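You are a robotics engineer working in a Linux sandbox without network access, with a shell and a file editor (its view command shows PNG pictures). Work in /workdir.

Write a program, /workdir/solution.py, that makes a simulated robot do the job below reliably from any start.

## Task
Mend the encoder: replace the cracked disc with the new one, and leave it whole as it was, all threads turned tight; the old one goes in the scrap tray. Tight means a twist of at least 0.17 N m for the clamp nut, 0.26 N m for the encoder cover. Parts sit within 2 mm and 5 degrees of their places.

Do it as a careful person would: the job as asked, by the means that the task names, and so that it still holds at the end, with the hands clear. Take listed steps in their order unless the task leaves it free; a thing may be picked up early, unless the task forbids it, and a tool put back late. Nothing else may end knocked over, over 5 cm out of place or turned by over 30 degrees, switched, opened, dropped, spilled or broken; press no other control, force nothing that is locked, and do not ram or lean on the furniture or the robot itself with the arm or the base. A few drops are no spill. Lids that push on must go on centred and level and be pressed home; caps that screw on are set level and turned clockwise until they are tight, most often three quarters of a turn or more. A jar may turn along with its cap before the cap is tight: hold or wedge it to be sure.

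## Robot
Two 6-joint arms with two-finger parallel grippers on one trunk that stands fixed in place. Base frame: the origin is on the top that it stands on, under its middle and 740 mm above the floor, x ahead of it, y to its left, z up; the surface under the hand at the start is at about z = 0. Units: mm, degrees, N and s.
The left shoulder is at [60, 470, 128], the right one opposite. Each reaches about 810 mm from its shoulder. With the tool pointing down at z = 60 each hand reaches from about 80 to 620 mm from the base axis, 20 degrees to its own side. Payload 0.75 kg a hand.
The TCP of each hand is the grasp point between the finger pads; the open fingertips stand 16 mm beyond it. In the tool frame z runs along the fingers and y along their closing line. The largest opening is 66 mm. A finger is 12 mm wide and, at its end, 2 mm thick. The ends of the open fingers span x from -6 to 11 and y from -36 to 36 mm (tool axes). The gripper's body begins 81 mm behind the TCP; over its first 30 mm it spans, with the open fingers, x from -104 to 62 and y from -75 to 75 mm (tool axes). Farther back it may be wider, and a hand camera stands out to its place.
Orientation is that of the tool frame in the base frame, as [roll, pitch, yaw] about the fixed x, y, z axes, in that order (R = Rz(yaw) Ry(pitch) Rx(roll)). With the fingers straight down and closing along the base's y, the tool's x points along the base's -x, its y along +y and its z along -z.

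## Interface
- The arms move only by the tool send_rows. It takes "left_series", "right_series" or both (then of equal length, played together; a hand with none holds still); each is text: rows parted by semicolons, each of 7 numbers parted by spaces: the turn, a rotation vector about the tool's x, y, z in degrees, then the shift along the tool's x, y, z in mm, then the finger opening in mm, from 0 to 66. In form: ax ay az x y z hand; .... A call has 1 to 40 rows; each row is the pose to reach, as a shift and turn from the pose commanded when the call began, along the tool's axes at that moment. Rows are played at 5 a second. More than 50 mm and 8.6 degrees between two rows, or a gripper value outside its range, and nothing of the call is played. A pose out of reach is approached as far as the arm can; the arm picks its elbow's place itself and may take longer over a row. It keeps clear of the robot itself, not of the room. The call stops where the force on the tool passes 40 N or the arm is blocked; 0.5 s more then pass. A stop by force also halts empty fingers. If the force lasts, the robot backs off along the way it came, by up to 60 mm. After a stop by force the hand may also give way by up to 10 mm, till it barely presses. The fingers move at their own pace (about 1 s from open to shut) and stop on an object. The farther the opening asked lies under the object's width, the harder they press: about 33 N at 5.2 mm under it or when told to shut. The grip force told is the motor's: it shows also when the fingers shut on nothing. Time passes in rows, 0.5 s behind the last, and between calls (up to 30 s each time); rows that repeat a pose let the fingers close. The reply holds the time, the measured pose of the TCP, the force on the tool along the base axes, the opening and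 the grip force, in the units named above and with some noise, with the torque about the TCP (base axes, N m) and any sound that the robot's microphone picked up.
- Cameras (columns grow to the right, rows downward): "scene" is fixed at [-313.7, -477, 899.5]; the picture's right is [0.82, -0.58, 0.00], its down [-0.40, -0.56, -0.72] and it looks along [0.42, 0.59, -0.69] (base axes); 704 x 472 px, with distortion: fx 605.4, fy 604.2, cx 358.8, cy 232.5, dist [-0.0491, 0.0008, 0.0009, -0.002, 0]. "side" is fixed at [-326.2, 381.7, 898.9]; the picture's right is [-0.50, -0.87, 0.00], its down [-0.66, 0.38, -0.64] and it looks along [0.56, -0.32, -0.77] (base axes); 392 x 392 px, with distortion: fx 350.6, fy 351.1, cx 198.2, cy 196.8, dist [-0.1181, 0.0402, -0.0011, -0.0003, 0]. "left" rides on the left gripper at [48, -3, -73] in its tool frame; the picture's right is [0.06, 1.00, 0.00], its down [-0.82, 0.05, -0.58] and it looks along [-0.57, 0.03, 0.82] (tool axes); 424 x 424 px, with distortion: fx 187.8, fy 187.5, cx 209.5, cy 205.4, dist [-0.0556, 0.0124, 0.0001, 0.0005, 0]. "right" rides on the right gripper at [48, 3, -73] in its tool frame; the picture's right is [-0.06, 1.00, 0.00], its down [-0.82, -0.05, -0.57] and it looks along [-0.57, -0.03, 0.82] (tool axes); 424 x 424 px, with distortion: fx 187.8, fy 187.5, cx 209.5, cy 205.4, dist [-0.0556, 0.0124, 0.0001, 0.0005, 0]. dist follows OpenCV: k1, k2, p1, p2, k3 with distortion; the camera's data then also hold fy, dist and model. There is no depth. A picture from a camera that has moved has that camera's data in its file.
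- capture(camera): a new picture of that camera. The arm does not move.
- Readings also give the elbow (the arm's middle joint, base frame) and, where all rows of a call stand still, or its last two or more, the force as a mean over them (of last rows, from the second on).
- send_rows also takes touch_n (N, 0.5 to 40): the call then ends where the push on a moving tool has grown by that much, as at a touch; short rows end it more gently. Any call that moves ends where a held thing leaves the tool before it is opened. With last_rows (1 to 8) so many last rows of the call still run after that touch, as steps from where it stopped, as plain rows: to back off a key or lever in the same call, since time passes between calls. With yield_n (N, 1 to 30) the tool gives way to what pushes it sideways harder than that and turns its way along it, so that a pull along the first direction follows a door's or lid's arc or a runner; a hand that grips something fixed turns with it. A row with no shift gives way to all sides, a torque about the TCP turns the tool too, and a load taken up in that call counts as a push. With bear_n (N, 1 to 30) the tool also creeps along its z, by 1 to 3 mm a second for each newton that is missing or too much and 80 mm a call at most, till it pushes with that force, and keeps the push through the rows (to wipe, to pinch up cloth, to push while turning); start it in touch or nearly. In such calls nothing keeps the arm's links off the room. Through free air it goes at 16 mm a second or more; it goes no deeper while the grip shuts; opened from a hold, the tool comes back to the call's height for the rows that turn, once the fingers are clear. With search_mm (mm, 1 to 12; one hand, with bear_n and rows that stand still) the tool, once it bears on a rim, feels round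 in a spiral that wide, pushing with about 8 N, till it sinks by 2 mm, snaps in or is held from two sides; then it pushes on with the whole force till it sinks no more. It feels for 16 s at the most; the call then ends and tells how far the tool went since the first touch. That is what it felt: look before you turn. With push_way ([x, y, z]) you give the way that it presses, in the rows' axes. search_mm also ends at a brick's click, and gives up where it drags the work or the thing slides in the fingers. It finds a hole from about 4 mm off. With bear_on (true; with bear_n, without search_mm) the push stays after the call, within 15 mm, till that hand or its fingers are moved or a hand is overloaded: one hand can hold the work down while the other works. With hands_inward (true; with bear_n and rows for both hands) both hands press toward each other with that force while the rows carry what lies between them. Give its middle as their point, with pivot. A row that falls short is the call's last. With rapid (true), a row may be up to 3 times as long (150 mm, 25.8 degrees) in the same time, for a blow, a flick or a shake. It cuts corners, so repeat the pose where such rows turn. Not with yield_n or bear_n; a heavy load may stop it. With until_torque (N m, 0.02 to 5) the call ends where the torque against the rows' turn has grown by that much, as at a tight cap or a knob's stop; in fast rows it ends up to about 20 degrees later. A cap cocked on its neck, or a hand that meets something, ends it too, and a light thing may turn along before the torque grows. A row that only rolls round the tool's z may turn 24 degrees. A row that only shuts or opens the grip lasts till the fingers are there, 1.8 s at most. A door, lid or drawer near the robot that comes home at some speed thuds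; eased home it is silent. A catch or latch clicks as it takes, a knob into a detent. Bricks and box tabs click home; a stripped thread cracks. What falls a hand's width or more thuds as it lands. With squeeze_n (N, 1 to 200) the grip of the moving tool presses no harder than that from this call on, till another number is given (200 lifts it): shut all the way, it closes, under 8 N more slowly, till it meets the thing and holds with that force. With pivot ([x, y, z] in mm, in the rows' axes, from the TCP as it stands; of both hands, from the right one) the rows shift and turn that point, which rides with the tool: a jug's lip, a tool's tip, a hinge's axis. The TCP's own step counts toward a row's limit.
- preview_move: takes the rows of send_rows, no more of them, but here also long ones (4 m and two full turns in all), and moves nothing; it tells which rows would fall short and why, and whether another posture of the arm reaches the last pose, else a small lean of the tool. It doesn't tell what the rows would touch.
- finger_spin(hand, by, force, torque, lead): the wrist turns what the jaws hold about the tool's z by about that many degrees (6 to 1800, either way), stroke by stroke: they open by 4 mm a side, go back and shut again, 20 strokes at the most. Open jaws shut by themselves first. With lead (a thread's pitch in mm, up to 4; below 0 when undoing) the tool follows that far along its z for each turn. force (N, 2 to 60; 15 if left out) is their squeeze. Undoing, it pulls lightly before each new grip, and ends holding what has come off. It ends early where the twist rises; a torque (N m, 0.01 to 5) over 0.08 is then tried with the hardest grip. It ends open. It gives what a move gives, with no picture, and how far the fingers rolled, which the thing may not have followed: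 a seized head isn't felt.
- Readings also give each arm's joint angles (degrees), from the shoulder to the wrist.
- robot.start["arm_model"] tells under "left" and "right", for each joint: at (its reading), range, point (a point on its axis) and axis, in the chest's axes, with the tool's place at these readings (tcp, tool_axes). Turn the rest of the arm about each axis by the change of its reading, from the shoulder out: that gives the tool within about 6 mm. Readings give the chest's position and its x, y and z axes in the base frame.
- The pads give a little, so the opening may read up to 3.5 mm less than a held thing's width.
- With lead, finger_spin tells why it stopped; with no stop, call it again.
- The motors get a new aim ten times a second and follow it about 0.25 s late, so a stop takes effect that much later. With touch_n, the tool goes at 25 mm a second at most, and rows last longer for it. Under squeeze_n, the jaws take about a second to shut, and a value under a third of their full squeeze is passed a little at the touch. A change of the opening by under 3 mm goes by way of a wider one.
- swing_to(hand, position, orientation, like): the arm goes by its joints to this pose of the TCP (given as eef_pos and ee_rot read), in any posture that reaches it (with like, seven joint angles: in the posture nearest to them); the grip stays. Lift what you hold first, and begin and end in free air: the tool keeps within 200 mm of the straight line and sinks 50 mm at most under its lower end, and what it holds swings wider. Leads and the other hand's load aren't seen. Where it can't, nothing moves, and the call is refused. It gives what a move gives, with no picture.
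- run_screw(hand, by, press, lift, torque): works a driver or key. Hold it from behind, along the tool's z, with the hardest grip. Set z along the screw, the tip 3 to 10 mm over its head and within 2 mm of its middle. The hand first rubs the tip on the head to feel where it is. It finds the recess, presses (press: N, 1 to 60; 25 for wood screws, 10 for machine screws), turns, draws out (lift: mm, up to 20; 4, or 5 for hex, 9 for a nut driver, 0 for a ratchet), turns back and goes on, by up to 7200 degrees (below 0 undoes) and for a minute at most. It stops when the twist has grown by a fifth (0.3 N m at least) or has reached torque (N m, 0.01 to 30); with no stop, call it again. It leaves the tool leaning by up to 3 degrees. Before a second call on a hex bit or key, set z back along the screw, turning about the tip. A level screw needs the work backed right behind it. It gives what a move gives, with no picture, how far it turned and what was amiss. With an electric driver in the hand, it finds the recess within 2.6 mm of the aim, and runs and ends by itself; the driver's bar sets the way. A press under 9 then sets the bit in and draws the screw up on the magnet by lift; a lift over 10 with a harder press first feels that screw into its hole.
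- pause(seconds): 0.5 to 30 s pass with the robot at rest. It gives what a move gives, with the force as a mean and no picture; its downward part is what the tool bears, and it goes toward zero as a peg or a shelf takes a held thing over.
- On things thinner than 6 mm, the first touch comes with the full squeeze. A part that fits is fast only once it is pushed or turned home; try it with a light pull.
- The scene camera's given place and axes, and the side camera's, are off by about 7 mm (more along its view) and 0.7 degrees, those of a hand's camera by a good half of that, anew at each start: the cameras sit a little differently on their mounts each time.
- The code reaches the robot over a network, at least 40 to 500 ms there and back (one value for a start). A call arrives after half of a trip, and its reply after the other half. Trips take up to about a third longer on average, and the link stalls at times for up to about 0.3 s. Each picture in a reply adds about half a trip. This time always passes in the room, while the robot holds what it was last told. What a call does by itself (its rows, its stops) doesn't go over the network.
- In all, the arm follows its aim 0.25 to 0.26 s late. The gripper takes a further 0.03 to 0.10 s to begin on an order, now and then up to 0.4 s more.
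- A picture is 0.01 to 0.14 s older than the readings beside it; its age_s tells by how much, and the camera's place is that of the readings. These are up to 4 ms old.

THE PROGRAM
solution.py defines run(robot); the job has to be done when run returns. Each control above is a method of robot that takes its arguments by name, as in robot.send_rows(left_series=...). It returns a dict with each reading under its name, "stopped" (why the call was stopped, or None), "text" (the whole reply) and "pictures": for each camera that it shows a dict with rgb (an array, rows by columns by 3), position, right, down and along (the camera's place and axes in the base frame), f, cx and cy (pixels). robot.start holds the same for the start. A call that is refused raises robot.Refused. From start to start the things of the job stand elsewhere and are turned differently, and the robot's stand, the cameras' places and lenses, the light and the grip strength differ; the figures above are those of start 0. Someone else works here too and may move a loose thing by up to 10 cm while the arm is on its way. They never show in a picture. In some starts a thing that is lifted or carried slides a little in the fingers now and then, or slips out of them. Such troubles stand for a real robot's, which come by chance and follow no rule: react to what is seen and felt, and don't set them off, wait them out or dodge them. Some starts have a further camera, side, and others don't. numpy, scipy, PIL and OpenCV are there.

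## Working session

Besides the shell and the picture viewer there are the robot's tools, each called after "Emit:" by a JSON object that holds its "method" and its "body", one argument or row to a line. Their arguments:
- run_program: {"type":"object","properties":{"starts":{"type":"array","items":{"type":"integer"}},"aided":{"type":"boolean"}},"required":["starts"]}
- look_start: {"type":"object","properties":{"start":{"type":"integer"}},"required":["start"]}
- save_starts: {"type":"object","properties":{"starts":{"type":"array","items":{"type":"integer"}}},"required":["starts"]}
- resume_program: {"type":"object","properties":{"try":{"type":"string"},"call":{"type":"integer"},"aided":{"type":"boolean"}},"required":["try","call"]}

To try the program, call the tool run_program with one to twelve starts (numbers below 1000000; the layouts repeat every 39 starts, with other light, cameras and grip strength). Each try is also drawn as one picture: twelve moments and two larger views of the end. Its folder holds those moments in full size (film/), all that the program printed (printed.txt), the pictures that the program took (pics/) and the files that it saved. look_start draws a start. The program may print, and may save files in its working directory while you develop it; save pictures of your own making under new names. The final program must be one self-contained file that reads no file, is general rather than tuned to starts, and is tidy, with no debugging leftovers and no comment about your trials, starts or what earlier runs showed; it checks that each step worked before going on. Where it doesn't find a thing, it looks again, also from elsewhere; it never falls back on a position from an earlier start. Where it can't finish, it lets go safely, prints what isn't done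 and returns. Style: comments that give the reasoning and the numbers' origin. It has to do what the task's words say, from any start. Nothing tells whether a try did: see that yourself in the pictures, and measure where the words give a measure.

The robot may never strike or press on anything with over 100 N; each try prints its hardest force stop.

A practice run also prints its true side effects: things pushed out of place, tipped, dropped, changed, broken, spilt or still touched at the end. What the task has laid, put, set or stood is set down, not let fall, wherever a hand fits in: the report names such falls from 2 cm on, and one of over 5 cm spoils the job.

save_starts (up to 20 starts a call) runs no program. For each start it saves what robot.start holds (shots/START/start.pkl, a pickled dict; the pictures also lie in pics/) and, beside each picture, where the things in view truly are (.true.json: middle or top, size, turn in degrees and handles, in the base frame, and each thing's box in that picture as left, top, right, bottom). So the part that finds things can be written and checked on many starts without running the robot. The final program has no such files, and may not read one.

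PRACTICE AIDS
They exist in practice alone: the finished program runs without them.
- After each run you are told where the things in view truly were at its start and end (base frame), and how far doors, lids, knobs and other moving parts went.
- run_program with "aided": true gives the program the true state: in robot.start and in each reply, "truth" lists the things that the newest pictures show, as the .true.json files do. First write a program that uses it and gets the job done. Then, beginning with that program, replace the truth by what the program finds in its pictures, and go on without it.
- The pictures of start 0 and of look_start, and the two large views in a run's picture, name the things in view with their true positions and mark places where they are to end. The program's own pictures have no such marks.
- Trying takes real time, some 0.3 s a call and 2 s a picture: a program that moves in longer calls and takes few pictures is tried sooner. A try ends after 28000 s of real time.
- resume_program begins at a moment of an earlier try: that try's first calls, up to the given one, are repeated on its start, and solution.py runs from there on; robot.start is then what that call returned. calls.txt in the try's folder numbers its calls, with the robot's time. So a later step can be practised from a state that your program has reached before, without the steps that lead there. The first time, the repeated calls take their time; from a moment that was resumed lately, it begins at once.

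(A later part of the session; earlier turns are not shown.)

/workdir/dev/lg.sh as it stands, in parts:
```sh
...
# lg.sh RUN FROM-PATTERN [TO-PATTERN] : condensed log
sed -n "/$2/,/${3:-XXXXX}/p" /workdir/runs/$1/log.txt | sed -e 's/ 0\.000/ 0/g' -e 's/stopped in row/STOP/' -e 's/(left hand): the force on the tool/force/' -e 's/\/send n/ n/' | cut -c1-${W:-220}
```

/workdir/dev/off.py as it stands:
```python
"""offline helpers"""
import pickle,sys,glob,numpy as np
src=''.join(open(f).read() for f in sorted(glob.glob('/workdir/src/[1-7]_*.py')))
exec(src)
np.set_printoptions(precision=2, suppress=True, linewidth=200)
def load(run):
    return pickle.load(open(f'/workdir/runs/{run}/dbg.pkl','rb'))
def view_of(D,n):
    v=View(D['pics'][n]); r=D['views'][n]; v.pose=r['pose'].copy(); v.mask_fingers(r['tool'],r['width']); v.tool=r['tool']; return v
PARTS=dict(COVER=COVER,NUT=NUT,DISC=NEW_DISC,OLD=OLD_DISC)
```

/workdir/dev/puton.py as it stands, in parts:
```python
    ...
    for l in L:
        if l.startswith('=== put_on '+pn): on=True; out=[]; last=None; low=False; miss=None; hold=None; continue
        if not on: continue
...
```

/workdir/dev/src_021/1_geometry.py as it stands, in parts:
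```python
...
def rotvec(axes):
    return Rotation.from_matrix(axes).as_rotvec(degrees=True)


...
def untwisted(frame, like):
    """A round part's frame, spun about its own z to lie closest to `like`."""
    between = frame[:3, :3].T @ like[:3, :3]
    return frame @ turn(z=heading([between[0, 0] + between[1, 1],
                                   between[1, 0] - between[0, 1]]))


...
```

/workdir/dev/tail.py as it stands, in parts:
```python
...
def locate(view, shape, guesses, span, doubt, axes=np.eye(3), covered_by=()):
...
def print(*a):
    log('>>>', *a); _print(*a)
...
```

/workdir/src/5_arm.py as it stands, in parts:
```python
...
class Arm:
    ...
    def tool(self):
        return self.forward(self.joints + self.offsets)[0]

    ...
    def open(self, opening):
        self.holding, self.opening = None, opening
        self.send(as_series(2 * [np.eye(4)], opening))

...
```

```bash
cd /workdir && sed -i "s/hold=None; continue/hold=''; prev=''; last=''; continue/" dev/puton.py && python dev/puton.py nut 021 023 025 026; python dev/puton.py disc 023 025 026;  python dev/puton.py cover 023 025 026
```

```text
021_5 hold  pre(174,140,112 t3) G!(175,140,101 t0) G!(175,140,101 t0) O(175,140,101 t0) 
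023_1 hold 0.68 0.12 17.83 pre(175,140,111 t4) G!(175,140,101 t0) G!(175,140,101 t0) O(175,140,101 t0) 
023_7 hold 0.28 0. 19.66 pre(175,188,112 t5) G!(173,189,105 t2) G!(175,190,101 t0) G!(175,190,101 t0) O(175,190,101 t0) 
023_8 hold 0.68 -0.05 17.17 pre(125,140,112 t6) G!(125,139,102 t6) G!(125,139,102 t6) O(125,140,101 t0) 
023_9 hold 0.96 0.02 17.69 pre(175,141,113 t0) G(175,140,101 t0) O(175,140,101 t0) 
025_1 hold 0.49 0.05 19.17 pre(175,139,112 t1) G!(175,139,104 t2) G!(175,140,101 t0) G!(175,140,101 t0) O(175,140,101 t0) 
025_10 hold 0.97 0.04 18.04 pre(175,140,112 t0) G!(175,140,101 t0) G(175,140,101 t0) O(175,140,101 t0) 
025_11 hold -0.4 0.13 17.68 pre(174,138,113 t1) G!(175,140,101 t0) G(175,140,101 t0) O(175,140,101 t0) 
025_12 hold 1.27 0.14 18.02 pre(175,139,113 t1) G!(175,140,101 t0) G!(175,140,101 t0) O(175,140,101 t0) 
025_13 hold 0.9 -0.05 17.88 pre(174,139,113 t0) G!(175,140,101 t0) G(175,140,101 t0) O(175,140,101 t0) 
025_14 hold -0.95 0.05 17.47 pre(176,139,112 t1) G!(175,140,101 t0) G!(175,140,101 t0) O(175,140,101 t0) 
025_3 hold -1.93 0.01 20.84 pre(174,140,114 t0) G!(175,140,101 t0) G!(175,140,101 t0) O(175,140,101 t0) 
025_6 hold 0.36 0.01 18.8 pre(175,140,113 t1) G!(175,140,101 t0) G!(175,140,101 t0) O(175,140,101 t0) 
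025_6 hold 0.29 0. 18.66 pre(176,139,112 t0) G!(175,140,101 t0) G!(175,140,101 t0) O(175,140,101 t0) 
026_10 hold -0.85 0.06 20.75 pre(175,141,113 t0) G!(175,140,101 t0) G!(175,140,101 t0) O(175,140,101 t0) 
026_11 hold 0.82 0.07 17.96 pre(175,139,112 t1) G!(175,139,105 t5) G!(175,137,105 t6) O(204,29,15 t109) 
026_12 hold 0.35 0.07 17.95 pre(175,138,113 t1) G!(175,140,101 t0) G(175,140,101 t0) O(175,140,101 t0) 
026_15 hold -0.26 0.13 18.64 pre(174,139,115 t1) G!(175,140,101 t0) G(175,140,101 t0) O(175,140,101 t0) 
026_16 hold -1.35 0.01 18.12 pre(175,139,112 t2) G!(175,140,101 t0) G!(175,140,101 t0) O(175,140,101 t0) 
026_17 hold -0.27 0.03 19.98 pre(75,139,113 t1) G!(75,140,102 t0) G!(75,140,101 t0) O(75,140,101 t0) 
026_18 hold -1.7 0.02 18.08 pre(176,139,114 t1) G!(175,140,101 t0) G!(175,140,101 t0) O(175,140,101 t0) 
026_3 hold -0.15 0.12 17.9 pre(174,140,114 t1) G!(175,140,101 t0) G(175,140,101 t0) O(175,140,101 t0) 
023_1 hold 3.4 0.14 20.05 pre(175,141,111 t1) G!(175,140,76 t0) G!(175,140,76 t0) O(175,140,76 t0) O(175,140,76 t0) 
023_4 hold 2.24 0.12 20.56 pre(174,141,111 t1) G!(175,140,76 t1) G(175,140,76 t1) O(175,140,76 t1) O(175,140,76 t1) 
023_7 hold 3.14 0.09 22.67 pre(174,191,112 t0) G!(175,190,89 t0) G(175,190,76 t0) O(175,190,76 t0) O(175,190,76 t0) 
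023_8 hold 3.05 -0.15 21.3 pre(125,141,111 t2) G!(125,140,76 t2) G!(125,140,76 t2) O(125,140,76 t2) O(125,140,76 t2) 
023_9 hold 2.85 0.22 20.96 pre(174,141,109 t0) G!(173,142,104 t0) G(175,140,76 t0) O(175,140,76 t0) O(175,140,76 t0) 
025_1 hold 1.34 0.17 20.44 pre(175,141,111 t1) G!(175,140,76 t1) G!(175,140,76 t1) O(175,140,76 t1) O(175,140,76 t1) 
025_10 >>> Mishap: the new disc has s
025_10 hold 2.42 0.24 20.08 pre(174,141,111 t1) G!(175,140,76 t0) G(175,140,76 t0) O(175,140,76 t0) O(175,140,76 t0) 
025_11 hold 4.19 0.09 22.09 pre(175,140,112 t0) G!(175,140,89 t0) G(175,140,77 t0) O(175,140,76 t0) O(175,140,76 t0) 
025_12 hold 2.95 0.1 19.66 pre(175,141,110 t1) G!(175,140,76 t0) G!(175,140,76 t0) O(175,140,76 t0) O(175,140,76 t0) 
025_13 hold 3.82 0.05 20.88 pre(174,140,110 t0) G!(175,140,100 t0) G!(175,139,91 t0) G!(175,140,88 t1) G(175,140,78 t0) O(175,140,76 t0) O(175,140,76 t0) 
025_14 hold 1.77 0.12 19.97 pre(174,141,111 t0) G!(175,140,76 t0) G(175,140,76 t0) O(175,140,76 t0) O(175,140,76 t0) 
025_3 hold 1.89 0.09 19.2 pre(175,140,111 t1) G!(175,137,104 t1) G!(175,139,103 t0) G!(175,140,101 t1) G!(175,140,89 t1) G(175,140,77 t1) O(175,140,76 t0) O(175,140,76 t0) 
025_6 hold 4.08 0.12 22.35 pre(174,141,111 t1) G!(175,140,88 t1) G(175,140,78 t1) O(175,140,76 t0) O(175,140,76 t0) 
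026_10 >>> Mishap: the new disc has s
026_10 hold 3.19 0.27 20.56 pre(174,141,112 t1) G!(175,140,76 t1) G!(175,140,76 t1) O(175,140,76 t1) O(175,140,76 t1) O(175,140,76 t1) 
026_11 hold 3.62 0.05 21.21 pre(175,141,111 t0) G!(175,140,76 t0) G!(175,140,76 t0) O(175,140,76 t0) O(175,140,76 t0) O(175,140,76 t0) 
026_12 hold 5.97 0.17 23.43 pre(176,141,112 t1) G!(177,142,104 t1) G!(177,142,104 t1) G!(176,144,104 t1) F!(175,140,76 t1) O(175,140,76 t1) O(175,140,76 t1) O(175,140,76 t1) 
026_15 hold 3.35 0.1 20.84 pre(175,140,110 t1) G!(174,139,104 t0) G!(175,139,103 t0) G!(175,140,101 t0) G!(175,140,88 t1) G(175,140,79 t0) O(175,140,76 t0) O(175,140,76 t0) O(175,140,76 t0) 
026_16 hold 1.86 0.09 20.65 pre(175,140,110 t1) G!(175,140,76 t1) G!(175,140,76 t1) O(175,140,76 t1) O(175,140,76 t1) O(175,140,76 t1) 
026_17 hold 2.37 0.06 21.25 pre(75,142,110 t1) G!(75,140,76 t0) G!(75,140,76 t0) O(75,140,76 t0) O(75,140,76 t0) O(75,140,76 t0) 
026_18 hold 3.85 0.03 22.77 pre(175,141,111 t1) G!(175,140,76 t1) G(175,140,76 t1) O(175,140,76 t1) O(175,140,76 t1) O(175,140,76 t1) 
026_3 hold 2.79 0.03 21.37 pre(174,139,110 t1) G!(175,140,76 t0) G!(175,140,76 t0) O(175,140,76 t0) O(175,140,76 t0) O(175,140,76 t0) 
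023_1 >>> Mishap: the cover doesn't 
023_1 >>> Mishap: the cover doesn't 
023_1 >>> Mishap: the cover doesn't 
023_1 >>> Mishap: the cover doesn't 
023_7 hold 0.15 0.12 48.81 pre(175,188,96 t1) G!(175,189,89 t3) G(175,190,87 t0) O(175,190,87 t0) 
023_8 hold -0.72 0.06 46.43 pre(125,140,96 t1) G!(126,140,90 t1) G!(125,140,87 t0) G!(125,140,87 t0) O(125,140,87 t0) 
023_9 hold -1.99 0.03 47.25 pre(175,140,95 t1) G!(175,140,87 t0) G!(175,140,87 t0) O(175,140,87 t0) 
025_1 hold -0.7 0.21 46.16 pre(176,140,96 t0) G!(175,139,88 t2) G!(175,139,88 t2) O(175,140,87 t0) 
025_13 hold 0.69 0.28 48.43 pre(174,140,96 t1) G!(175,140,87 t0) G(175,140,87 t0) O(175,140,87 t0) 
025_14 hold 0.87 -0.23 50.59 pre(175,140,96 t1) G!(175,140,87 t0) G(175,140,87 t0) O(175,140,87 t0) 
025_6 hold -0.57 -0.23 48.29 pre(176,141,95 t1) G!(175,140,87 t0) G!(175,140,87 t0) O(175,140,87 t0) 
026_10 hold 0.25 0.18 48.26 pre(175,141,96 t1) G!(175,140,87 t0) G(175,140,87 t0) O(175,140,87 t0) 
026_12 hold -0.57 0.11 47.09 pre(175,139,94 t1) G!(175,139,88 t3) G(175,140,87 t0) O(175,140,87 t0) 
026_15 hold 0.87 0.08 47.43 pre(175,142,95 t1) G!(175,140,87 t0) G(175,140,87 t0) O(175,140,87 t0) 
026_16 hold -0.57 -0.55 47.1 pre(175,140,95 t0) G!(175,140,87 t0) G!(175,140,87 t0) O(175,140,87 t0) 
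026_17 hold -0.45 0.06 52.75 pre(75,140,95 t1) G!(75,140,87 t0) G!(75,140,87 t0) O(75,140,87 t0) 
026_18 hold -1.36 -0.11 47.3 pre(176,140,95 t1) G!(175,140,87 t0) G!(175,140,87 t0) O(175,140,87 t0) 
026_3 hold -0.11 0.44 47.18 pre(174,141,96 t2) G!(175,140,87 t0) G(175,140,87 t0) O(175,140,87 t0) 
```

```bash
cd /workdir && cat > /tmp/bias.py <<'E'
exec(open('dev/off.py').read())
import collections
R=collections.defaultdict(list)
for run in ['026_start3','026_start10','026_start12','026_start15','026_start16','026_start17','026_start18','025_start1','025_start13','025_start14']:
    D=load(run); F=D['fits']; r=collections.defaultdict(list)
    for i,f in enumerate(F):
        if f['who']=='measure_height' and f['match']>.6:
            H=F[i-1]['frame']; v=view_of(D,f['pic']); part=PARTS[f['name']]
            fr,m=locate(v,part.shape,[f['frame']],(1,1,1),(5,5,5,.5,.5,.01))
            rel=(inv(H)@fr)[:3,3]; d=(H[:3,:3]@[rel[0],rel[1],0])@v.tool[:3,:3]
            up=(inv(v.tool)@fr)[2,3]-part.grip
            t=rotvec(H[:3,:3]@untwisted(np.eye(4),H)[:3,:3].T)@v.tool[:3,:3]
            r[f['name'],'hover' if up>20 else 'grip'].append([d[0],d[1],rel[2],t[0],t[1]])
    print(run, *[f"{k[0]}/{k[1][0]} {np.mean(x,0)[:2]}" for k,x in sorted(r.items())])
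    for k,x in r.items(): R[k]+=x
for k,x in sorted(R.items()): print(k,len(x),np.mean(x,0),np.std(x,0), 'zmin',np.percentile(np.array(x)[:,2],10))
E
python /tmp/bias.py
```

```text
026_start3 COVER/g [-0.13 -0.06] COVER/h [-0.11 -0.38] DISC/g [-0.37  0.22] NUT/g [-0.62  0.03] NUT/h [0.11 0.2 ]
026_start10 COVER/g [-0.34  0.1 ] COVER/h [-0.16 -0.12] DISC/g [-0.8   0.03] NUT/g [-0.59  0.09] NUT/h [-0.78  0.14] OLD/h [-0.48 -0.02]
026_start12 COVER/g [-0.32  0.01] COVER/h [-0.02 -0.2 ] DISC/g [-0.57 -0.07] NUT/g [-0.46  0.01] NUT/h [-0.48 -0.04] OLD/g [-0.71  0.05] OLD/h [-0.6   0.01]
026_start15 COVER/g [-0.51 -0.01] COVER/h [-0.35 -0.25] DISC/g [-0.58  0.4 ] NUT/g [-0.74  0.13] NUT/h [ 0.52 -0.09] OLD/h [-0.55 -0.58]
026_start16 COVER/g [ 0.14 -0.11] COVER/h [ 0.01 -0.31] DISC/g [-0.03 -0.09] NUT/g [-0.35  0.03] NUT/h [ 0.24 -0.2 ] OLD/h [-0.36  0.03]
026_start17 COVER/g [-0.24  0.  ] COVER/h [-0.06 -0.01] DISC/g [-0.16  0.17] NUT/g [-0.49  0.04] NUT/h [-0.52  1.28] OLD/h [-0.56 -0.08]
026_start18 COVER/g [-0.26  0.02] COVER/h [-0.19 -0.16] DISC/g [-0.54  0.12] NUT/g [-0.57 -0.02] NUT/h [ 0.13 -0.05] OLD/h [-0.63 -0.13]
025_start1 COVER/g [-0.31  0.03] COVER/h [-0.3  -0.08] DISC/h [-0.78  0.37] NUT/g [-0.8   0.08] NUT/h [-0.53  0.04] OLD/h [-0.43  0.04]
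025_start13 COVER/g [-0.15 -0.01] COVER/h [ 0.01 -0.22] NUT/g [-0.46 -0.01] NUT/h [-0.66 -0.27] OLD/h [-0.66  0.19]
025_start14 COVER/g [-0.24  0.04] COVER/h [-0.26 -0.02] DISC/h [-0.58  0.05] NUT/g [-0.47  0.05] NUT/h [-0.19  0.01] OLD/h [-0.53 -0.03]
('COVER', 'grip') 91 [-0.23  0.   55.15 -0.13 -0.07] [0.19 0.11 1.6  0.18 0.27] zmin 53.18688975108048
('COVER', 'hover') 13 [-0.15 -0.16 53.77 -0.09 -0.08] [0.13 0.11 0.44 0.17 0.24] zmin 53.31409668770058
('DISC', 'grip') 7 [-0.44  0.11 67.6  -0.15 -0.1 ] [0.25 0.16 0.19 0.17 0.16] zmin 67.4026602434629
('DISC', 'hover') 2 [-0.68  0.21 67.59 -0.13 -0.21] [0.1  0.16 0.01 0.03 0.07] zmin 67.58021555283908
('NUT', 'grip') 177 [-0.56  0.04 86.55 -0.17 -0.14] [0.25 0.14 2.52 0.2  0.27] zmin 83.20607902612616
('NUT', 'hover') 16 [-0.32  0.29 84.05 -0.2  -0.13] [0.39 0.69 0.97 0.22 0.19] zmin 82.80389083011319
('OLD', 'grip') 1 [-0.71  0.05 66.95 -0.09 -0.3 ] [0. 0. 0. 0. 0.] zmin 66.94608576970629
('OLD', 'hover') 9 [-0.53 -0.06 67.26 -0.08 -0.16] [0.09 0.2  0.2  0.11 0.1 ] zmin 67.01860672408351
```

```bash
cd /workdir; grep -n -B7 "met something" runs/026_start17/log.txt | sed -e 's/ 0\.000/ 0/g' -e 's/(left hand): the force on the tool/force/' | cut -c1-250; grep -n "===" runs/026_start17/log.txt | cut -c1-80 | head -40
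```

```text
159-c102 t147.8 move/go/send n40 [0.855 1.209 155.140 8.786 119.380 31.713 40.000]  [-41.8, 111.6, 184.2] q6 26.5 F [2.8, -4.0, 0.8] Mz 0.44 w 40.3 0.0  ["left hand out of reach, approached as far as the arm can: row 4 (row 4: the arm would meet the 
160-c103 t149.2 move/go/send n40 [0.855 1.209 155.140 8.688 119.360 31.713 40.000]  [-41.8, 111.6, 184.3] q6 26.5 F [2.0, -3.1, 0.3] Mz 0.41 w 40.3 0.1  ["left hand out of reach, approached as far as the arm can: row 4 (row 4: the arm would meet the 
161-c104 t150.7 move/go/send n40 [0.853 1.207 155.040 8.896 119.347 31.812 40.000]  [-41.9, 111.7, 184.3] q6 26.5 F [2.7, -3.1, 0.3] Mz 0.42 w 40.3 0.1  ["left hand out of reach, approached as far as the arm can: row 4 (row 4: the arm would meet the 
162-c105 t152.2 move/go/send n40 [0.853 1.207 155.040 8.778 119.426 31.811 40.000]  [-42.0, 111.8, 184.4] q6 26.5 F [2.8, -2.5, 0.1] Mz 0.42 w 40.3 0.1  ["left hand out of reach, approached as far as the arm can: row 4 (row 4: the arm would meet the 
163-c106 t153.6 move/go/send n40 [0.988 1.237 155.038 8.723 119.505 31.894 40.000]  [-42.0, 111.9, 184.5] q6 26.4 F [1.8, -3.0, 0.2] Mz 0.39 w 40.3 0.0  ["left hand out of reach, approached as far as the arm can: row 4 (row 4: the arm would meet the 
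164-      move miss [-36.65 115.06 -34.99] tilt 1.49 within 2
165-c107 t154.5 lower/go/send n40 [0.957 1.311 154.883 8.241 120.931 76.957 40.000] {'touch_n': 8} [-42.1, 111.9, 184.5] q6 26.4 F [2.5, -2.1, 0.6] Mz 0.39 w 40.3 0.1  ["left hand out of reach, approached as far as the arm can: row 1 (row 1: the arm 
166:>>> Mishap: the fingers met something on their way to the clamp nut.
--
203-c137 t196.4 move/go/send n40 [1.481 1.628 148.362 20.573 111.199 30.559 40.000]  [-34.9, 114.5, 184.0] q6 18.7 F [2.7, -4.2, 2.1] Mz 0.37 w 40.3 0.2  ["left hand out of reach, approached as far as the arm can: row 4 (row 4: the arm would meet the
204-c138 t197.9 move/go/send n40 [1.477 1.628 148.262 20.666 111.156 30.559 40.000]  [-34.9, 114.6, 184.0] q6 18.6 F [1.8, -2.9, 1.5] Mz 0.37 w 40.3 0.0  ["left hand out of reach, approached as far as the arm can: row 4 (row 4: the arm would meet the
205-c139 t199.4 move/go/send n40 [1.477 1.628 148.262 20.566 111.148 30.560 40.000]  [-34.9, 115.1, 184.1] q6 18.5 F [3.5, -2.8, 1.6] Mz 0.4 w 40.3 0.0  ["left hand out of reach, approached as far as the arm can: row 4 (row 4: the arm would meet the 
206-c140 t200.8 move/go/send n40 [1.341 1.589 148.065 20.395 111.046 30.698 40.000]  [-35.0, 115.1, 184.1] q6 18.5 F [2.5, -3.1, 2.5] Mz 0.4 w 40.3 0.1  ["left hand out of reach, approached as far as the arm can: row 4 (row 4: the arm would meet the 
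207-c141 t202.3 move/go/send n40 [1.341 1.590 148.065 20.388 111.145 30.696 40.000]  [-35.0, 115.2, 184.1] q6 18.4 F [2.4, -2.4, 1.3] Mz 0.4 w 40.3 0.0  ["left hand out of reach, approached as far as the arm can: row 4 (row 4: the arm would meet the 
208-      move miss [-36.   107.82 -34.18] tilt 1.87 within 2
209-c142 t203.1 lower/go/send n40 [1.660 1.770 147.901 20.468 112.867 77.187 40.000] {'touch_n': 8} [-35.0, 115.2, 184.1] q6 18.4 F [2.2, -2.0, 2.2] Mz 0.37 w 40.3 0.0  ["left hand out of reach, approached as far as the arm can: row 1 (row 1: the arm
210:>>> Mishap: the fingers met something on their way to the clamp nut.
--
247-c172 t244.8 move/go/send n40 [1.158 1.868 143.458 26.727 104.054 30.445 40.000]  [-30.3, 117.8, 184.3] q6 13.1 F [1.3, -2.8, 0.8] Mz 0.36 w 40.3 0.0  ["left hand out of reach, approached as far as the arm can: row 4 (row 4: the arm would meet the
248-c173 t246.3 move/go/send n40 [1.158 1.869 143.458 26.531 104.453 30.436 40.000]  [-29.7, 118.4, 184.4] q6 12.6 F [4.4, -0.3, -0.5] Mz 0.52 w 40.3 0.0  ["left hand out of reach, approached as far as the arm can: row 4 (row 4: the arm would meet th
249-c174 t247.8 move/go/send n40 [0.936 1.657 143.066 26.528 103.633 30.830 40.000]  [-27.6, 117.6, 184.1] q6 11.1 F [3.1, -3.8, 1.4] Mz 0.52 w 40.3 0.0  ["left hand out of reach, approached as far as the arm can: row 4 (row 4: the arm would meet the
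250-c175 t249.3 move/go/send n40 [1.149 1.726 141.861 29.501 100.935 30.465 40.000]  [-27.5, 117.7, 184.2] q6 11.0 F [3.1, -3.1, 0.8] Mz 0.48 w 40.3 0.1  ["left hand out of reach, approached as far as the arm can: row 4 (row 4: the arm would meet the
251-c176 t250.7 move/go/send n40 [1.146 1.725 141.761 29.574 100.791 30.567 40.000]  [-27.5, 117.8, 184.2] q6 11.0 F [2.7, -2.0, 1.1] Mz 0.45 w 40.3 0.1  ["left hand out of reach, approached as far as the arm can: row 4 (row 4: the arm would meet the
252-      move miss [-33.89  99.87 -34.17] tilt 1.87 within 2
253-c177 t251.6 lower/go/send n40 [2.443 2.128 141.571 30.178 102.769 81.428 40.000] {'touch_n': 8} [-27.5, 117.8, 184.2] q6 11.0 F [1.5, -3.0, 1.9] Mz 0.43 w 40.3 0.1  ["left hand out of reach, approached as far as the arm can: row 1 (row 1: the arm
254:>>> Mishap: the fingers met something on their way to the clamp nut.
1:=== get_ready (call 0)
37:=== fetch cover (call 21)
38:=== unscrew cover (call 21)
83:=== lift cover [ 0.   0.  48.5] (call 47)
90:=== set_aside cover (call 50)
105:=== set_down cover [-70.   110.    -2.85] 90 -0.0 (call 63)
123:=== fetch clamp nut (call 72)
124:=== unscrew clamp nut (call 72)
167:=== back_off (call 107)
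169:=== fetch clamp nut (call 108)
170:=== unscrew clamp nut (call 108)
211:=== back_off (call 142)
213:=== fetch clamp nut (call 143)
214:=== unscrew clamp nut (call 143)
255:=== back_off (call 177)
257:=== fetch clamp nut (call 178)
258:=== unscrew clamp nut (call 178)
378:=== lift clamp nut [ 0.   0.  18.5] (call 258)
385:=== set_aside clamp nut (call 261)
386:=== set_down clamp nut [200.   164.    -2.85] -20 0.0 (call 262)
408:=== scrap old disc (call 273)
409:=== fetch old disc (call 273)
431:=== lift old disc [ 3.   0.  21.5] (call 284)
443:=== set_down old disc [120.   -76.     1.15] 0 (call 290)
471:=== fetch new disc (call 305)
476:=== pick_up new disc  (call 308)
489:=== lift new disc [ 3.   0.  21.5] (call 317)
496:=== put_on new disc (call 320)
528:=== fetch clamp nut (call 335)
538:=== pick_up clamp nut  (call 341)
547:=== lift clamp nut [ 0.   0.  18.5] (call 348)
554:=== put_on clamp nut (call 351)
585:=== screw_home clamp nut (call 364)
669:=== tighten clamp nut (call 412)
702:=== fetch cover (call 434)
729:=== pick_up cover  (call 457)
755:=== lift cover [ 0.   0.  48.5] (call 479)
762:=== put_on cover (call 482)
797:=== screw_home cover (call 497)
837:=== tighten cover (call 520)
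```

```bash
cd /workdir && awk '/=== fetch new disc/{f=1} f{print} /=== fetch clamp/{if(f)exit}' runs/026_start10/log.txt | sed -e 's/ 0\.000/ 0/g' -e 's/(left hand): the force on the tool/force/' | grep -v "move/go\|move miss\|preview" | cut -c1-200 | head -90
```

```text
=== fetch new disc (call 156)
c157 t268.5 fetch/open/send n2 [0.000 0 0 0 0 0 37.000]  [192.0, -15.1, 210.0] q6 -1.5 F [-1.0, 5.8, -1.1] Mz -0.08 w 36.8 0.1  
   spot p37 new disc ('0.70', array([ 33.17, 332.74,   6.59]), array([0.01, 0.19, 0.98])) [(0.7, 10, array([ 33., 333.])), (0.33, 12, array([ -33., -182.]))]
=== pick_up new disc  (call 160)
   fit p38 fit_lying DISC m=0.78 at [ 32.48 332.03   6.91] d [-0.7  -0.72  0.32] rot [0.68 0.22 0.  ] tilt 10.3
c198 t284.4 lower/go/send n19 [0.444 0.662 0.644 0.075 -1.525 44.408 37.000] {'touch_n': 8} [39.0, 327.1, 27.6] q6 6.6 F [-0.6, -0.8, 1.7] Mz 0.04 w 36.8 0.1  
   fit p39 fit_lying DISC m=0.88 at [ 31.95 331.55   6.88] d [-0.53 -0.48 -0.04] rot [-0.03  0.46  0.  ] tilt 10.4
   truth new disc [40.0, 339.0, 13.0] tilt 11 yaw 69.0
c200 t286.2 pick_up/close_on/send n3 [0.000 0 0 0 0 0 0]  [39.0, 327.4, 27.4] q6 6.6 F [-0.1, -1.0, 3.0] Mz -0.03 w 20.8 33.1  
=== lift new disc [ 0.34 -0.   21.17] (call 200)
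   truth new disc [40.0, 338.0, 40.0] tilt 11 yaw 69.0
c201 t288.1 lift/go/send n7 [-0.127 -1.594 -0.322 -5.016 0.843 -31.297 0]  [39.8, 326.7, 53.7] q6 6.4 F [-0.5, 0.2, -2.3] Mz 0.05 w 20.8 33.2  
   truth new disc [39.0, 337.0, 154.0] tilt 31 yaw 70.0
   truth new disc [39.0, 338.0, 154.0] tilt 31 yaw 70.0
      in hand p40 new disc True [-2.66  0.32 21.31] [ -0.55 -32.66   0.  ] 0.47 0.73 0.24 0.75 0.14 0.76 0.12 0.67 0.11 0.34 0.73 0.18 0.76 0.16
=== put_on new disc (call 203)
>>> Mishap: the new disc has slid in the fingers.
=== back_off (call 203)
=== set_aside new disc (call 203)
   truth new disc [39.0, 337.0, 155.0] tilt 31 yaw 70.0
=== set_down new disc [ 28.   160.     0.04] -70 -0.0 (call 204)
   truth new disc [37.0, 165.0, 159.0] tilt 0 yaw -3.0
   truth new disc [44.0, 167.0, 8.0] tilt 0 yaw 3.0
>>> Mishap: the new disc slipped out of the fingers.
=== back_off (call 206)
c207 t299.9 back_off/open/send n2 [0.000 0 0 0 0 0 16.000]  [24.7, 154.1, 67.5] q6 -43.2 F [0.4, -0.3, -1.6] Mz -0.07 w 16.0 0.0  
c208 t301.8 back_off/go/send n7 [-0.883 -0.743 -0.500 27.854 3.132 -45.363 16.000]  [24.0, 152.1, 117.6] q6 -47.6 F [0.0, -1.8, -2.5] Mz -0.06 w 16.0 0.1  
c209 t303.4 back_off/go/send n5 [-0.734 -0.428 -0.244 32.560 1.709 -49.841 16.000]  [23.7, 151.0, 178.2] q6 -52.4 F [1.1, 0.1, -3.4] Mz 0.02 w 16.0 0.1  
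=== fetch new disc (call 209)
c210 t304.8 fetch/open/send n2 [0.000 0 0 0 0 0 37.000]  [23.6, 150.6, 179.7] q6 -52.4 F [1.2, 0.9, -3.1] Mz 0.0 w 37.0 0.0  
   spot p41 new disc ('0.66', array([ 35.37, 160.74,   0.17]), array([-0.01, -0.  ,  1.  ])) [(0.66, 0, array([ 35., 161.])), (0.35, 2, array([ -35., -170.])), (0.16, 3, array([214., 203.]))]
=== pick_up new disc  (call 213)
   fit p42 fit_lying DISC m=0.73 at [ 35.54 161.83   0.22] d [0.18 1.09 0.05] rot [-0.16  1.11  0.  ] tilt 0.6
c218 t322.0 lower/go/send n20 [1.193 0.576 0.423 0.908 2.688 45.925 37.000] {'touch_n': 8} [44.2, 157.8, 21.4] q6 38.0 F [-0.9, -1.1, 0.6] Mz -0.01 w 37.0 0.1  
   fit p43 fit_lying DISC m=0.80 at [ 35.52 161.83   0.17] d [-0.02 -0.   -0.05] rot [ 0.47 -0.16 -0.  ] tilt 0.5
   truth new disc [44.0, 168.0, 8.0] tilt 0 yaw 3.0
c220 t323.9 pick_up/close_on/send n3 [0.000 0 0 0 0 0 0]  [43.7, 158.1, 21.2] q6 37.9 F [-1.1, -0.7, 4.0] Mz 0.04 w 20.6 33.2  
=== lift new disc [ 3.   0.  21.5] (call 220)
   truth new disc [45.0, 168.0, 32.0] tilt 0 yaw 3.0
c221 t325.9 lift/go/send n7 [0.752 -1.198 -0.336 -5.734 -3.109 -33.072 0]  [44.6, 158.7, 45.7] q6 37.8 F [0.5, 0.7, -3.3] Mz -0.02 w 20.6 33.1  
   truth new disc [45.0, 168.0, 157.0] tilt 0 yaw 3.0
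      in hand p44 new disc True [ 3.18  0.22 20.55] [-0.41  0.21  0.  ] 0.69 0.68 0.45 0.34 0.39 0.37 0.29 0.25 0.23 0.69 0.64 0.54 0.37 0.44
=== put_on new disc (call 223)
   truth new disc [173.0, 140.0, 156.0] tilt 1 yaw -15.0
   fit p45 see_encoder HOUS m=0.94 at [167.47 134.51   1.15] d [0.18 0.9  0.74] rot [-0.15 -0.02 -0.03] tilt 0.2
      in hand p45 new disc True [ 3.22  0.34 20.34] [-1.15 -0.09  0.  ] 0.62 0.45 0.41 0.42 0.44 0.38 0.42 0.25 0.18 0.63 0.54 0.38 0.32 0.29
   truth new disc [175.0, 142.0, 121.0] tilt 1 yaw -15.0
   fit p46 see_encoder HOUS m=0.99 at [167.39 134.26   0.21] d [-0.08 -0.25 -0.93] rot [-0.04 -0.14 -0.04] tilt 0.1
      in hand p46 new disc True [ 3.19  0.31 20.56] [-0.74 -0.01  0.  ] 0.65 0.65 0.42 0.42 0.44 0.35 0.21 0.20 0.19 0.65 0.60 0.40 0.34 0.32
   truth new disc [174.0, 140.0, 110.0] tilt 1 yaw -15.0
   truth new disc [172.0, 142.0, 110.0] tilt 1 yaw -15.0
   truth new disc [173.0, 141.0, 111.0] tilt 1 yaw -15.0
   fit p47 see_encoder HOUS m=0.91 at [167.46 134.01   1.09] d [ 0.07 -0.25  0.88] rot [-0.09 -0.08 -0.04] tilt 0.1
      in hand p47 new disc True [ 3.18  0.26 20.59] [-0.6  -0.02  0.  ] 0.65 0.65 0.50 0.40 0.44 0.33 0.23 0.17 0.23 0.65 0.64 0.35 0.34 0.27
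   truth new disc [175.0, 140.0, 114.0] tilt 1 yaw -15.0
   truth new disc [174.0, 140.0, 113.0] tilt 1 yaw -15.0
   fit p48 see_encoder HOUS m=0.94 at [167.51 134.01   0.72] d [ 0.04 -0.   -0.38] rot [-0.06 -0.02 -0.05] tilt 0.1
      in hand p48 new disc True [ 3.2   0.29 20.53] [-0.76 -0.    0.  ] 0.66 0.66 0.53 0.39 0.48 0.34 0.21 0.20 0.17 0.66 0.67 0.35 0.34 0.27
   truth new disc [175.0, 141.0, 112.0] tilt 1 yaw -15.0
   truth new disc [175.0, 140.0, 111.0] tilt 1 yaw -15.0
   truth new disc [174.0, 140.0, 111.0] tilt 1 yaw -15.0
   fit p49 see_encoder HOUS m=0.95 at [167.33 134.07   0.58] d [-0.18  0.06 -0.13] rot [-0.06 -0.01 -0.05] tilt 0.1
      in hand p49 new disc True [ 3.19  0.28 20.56] [-0.65 -0.02  0.  ] 0.66 0.66 0.52 0.40 0.47 0.34 0.44 0.18 0.23 0.66 0.63 0.34 0.34 0.36
   truth new disc [173.0, 143.0, 112.0] tilt 1 yaw -15.0
   truth new disc [174.0, 140.0, 112.0] tilt 1 yaw -15.0
   truth new disc [173.0, 140.0, 112.0] tilt 1 yaw -15.0
   truth new disc [174.0, 141.0, 112.0] tilt 1 yaw -15.0
   fit p50 see_encoder HOUS m=0.94 at [167.38 134.1    0.75] d [0.05 0.03 0.16] rot [-0.09  0.01 -0.06] tilt 0.1
      in hand p50 new disc True [ 3.19  0.27 20.56] [-0.67  0.01  0.  ] 0.65 0.65 0.53 0.42 0.46 0.33 0.33 0.16 0.23 0.66 0.66 0.34 0.34 0.25
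   truth new disc [175.0, 140.0, 76.0] tilt 1 yaw -15.0
c245 t355.5 lower/go/send n17 [0.152 -0.237 0.611 -0.011 -0.497 40.430 0] {'touch_n': 8} [176.0, 131.6, 88.7] q6 -1.8 F [-0.3, 0.0, 2.1] Mz -0.01 w 20.6 33.4 stopped in row 17 force changed by as much
c246 t356.9 lower/go/send n4 [-0.187 0.292 0.751 0.487 -3.091 4.108 0] {'touch_n': 8} [176.0, 131.2, 88.7] q6 -1.8 F [0.2, 0.6, 2.1] Mz -0.02 w 20.6 33.3 stopped in row 4 force changed by as much as w
c247 t358.1 put_on/open/send n2 [0.000 0 0 0 0 0 37.000]  [176.1, 131.2, 88.7] q6 -1.8 F [0.9, 0.1, 0.2] Mz -0.05 w 36.6 0.1  
c248 t359.1 fit/open/send n2 [0.000 0 0 0 0 0 37.000]  [176.1, 131.2, 88.7] q6 -1.8 F [-0.4, -0.5, 0.2] Mz 0.02 w 36.6 0.1  
   fit p51 see_encoder HOUS m=0.92 at [167.53 133.72   0.34] d [ 0.14 -0.38 -0.4 ] rot [-0.14 -0.18 -0.04] tilt 0.2
   fit p51 measure_height DISC m=0.72 at [167.57 133.15  67.91] d [ 0.26 -0.73 -0.43] rot [ 0.55  0.25 -0.  ] tilt 0.4
      height new disc 67.57 True
c250 t360.2 let_go/open/send n2 [0.000 0 0 0 0 0 37.000]  [176.1, 131.1, 88.7] q6 -1.8 F [0.2, 0.4, -0.1] Mz -0.03 w 36.6 0.1  
c251 t362.2 let_go/go/send n7 [-0.348 -1.609 -1.080 -4.478 6.393 -55.727 37.000]  [179.4, 131.7, 138.5] q6 -1.8 F [-0.5, 0.1, -3.3] Mz 0.0 w 36.6 0.0  
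=== fetch clamp nut (call 251)
```

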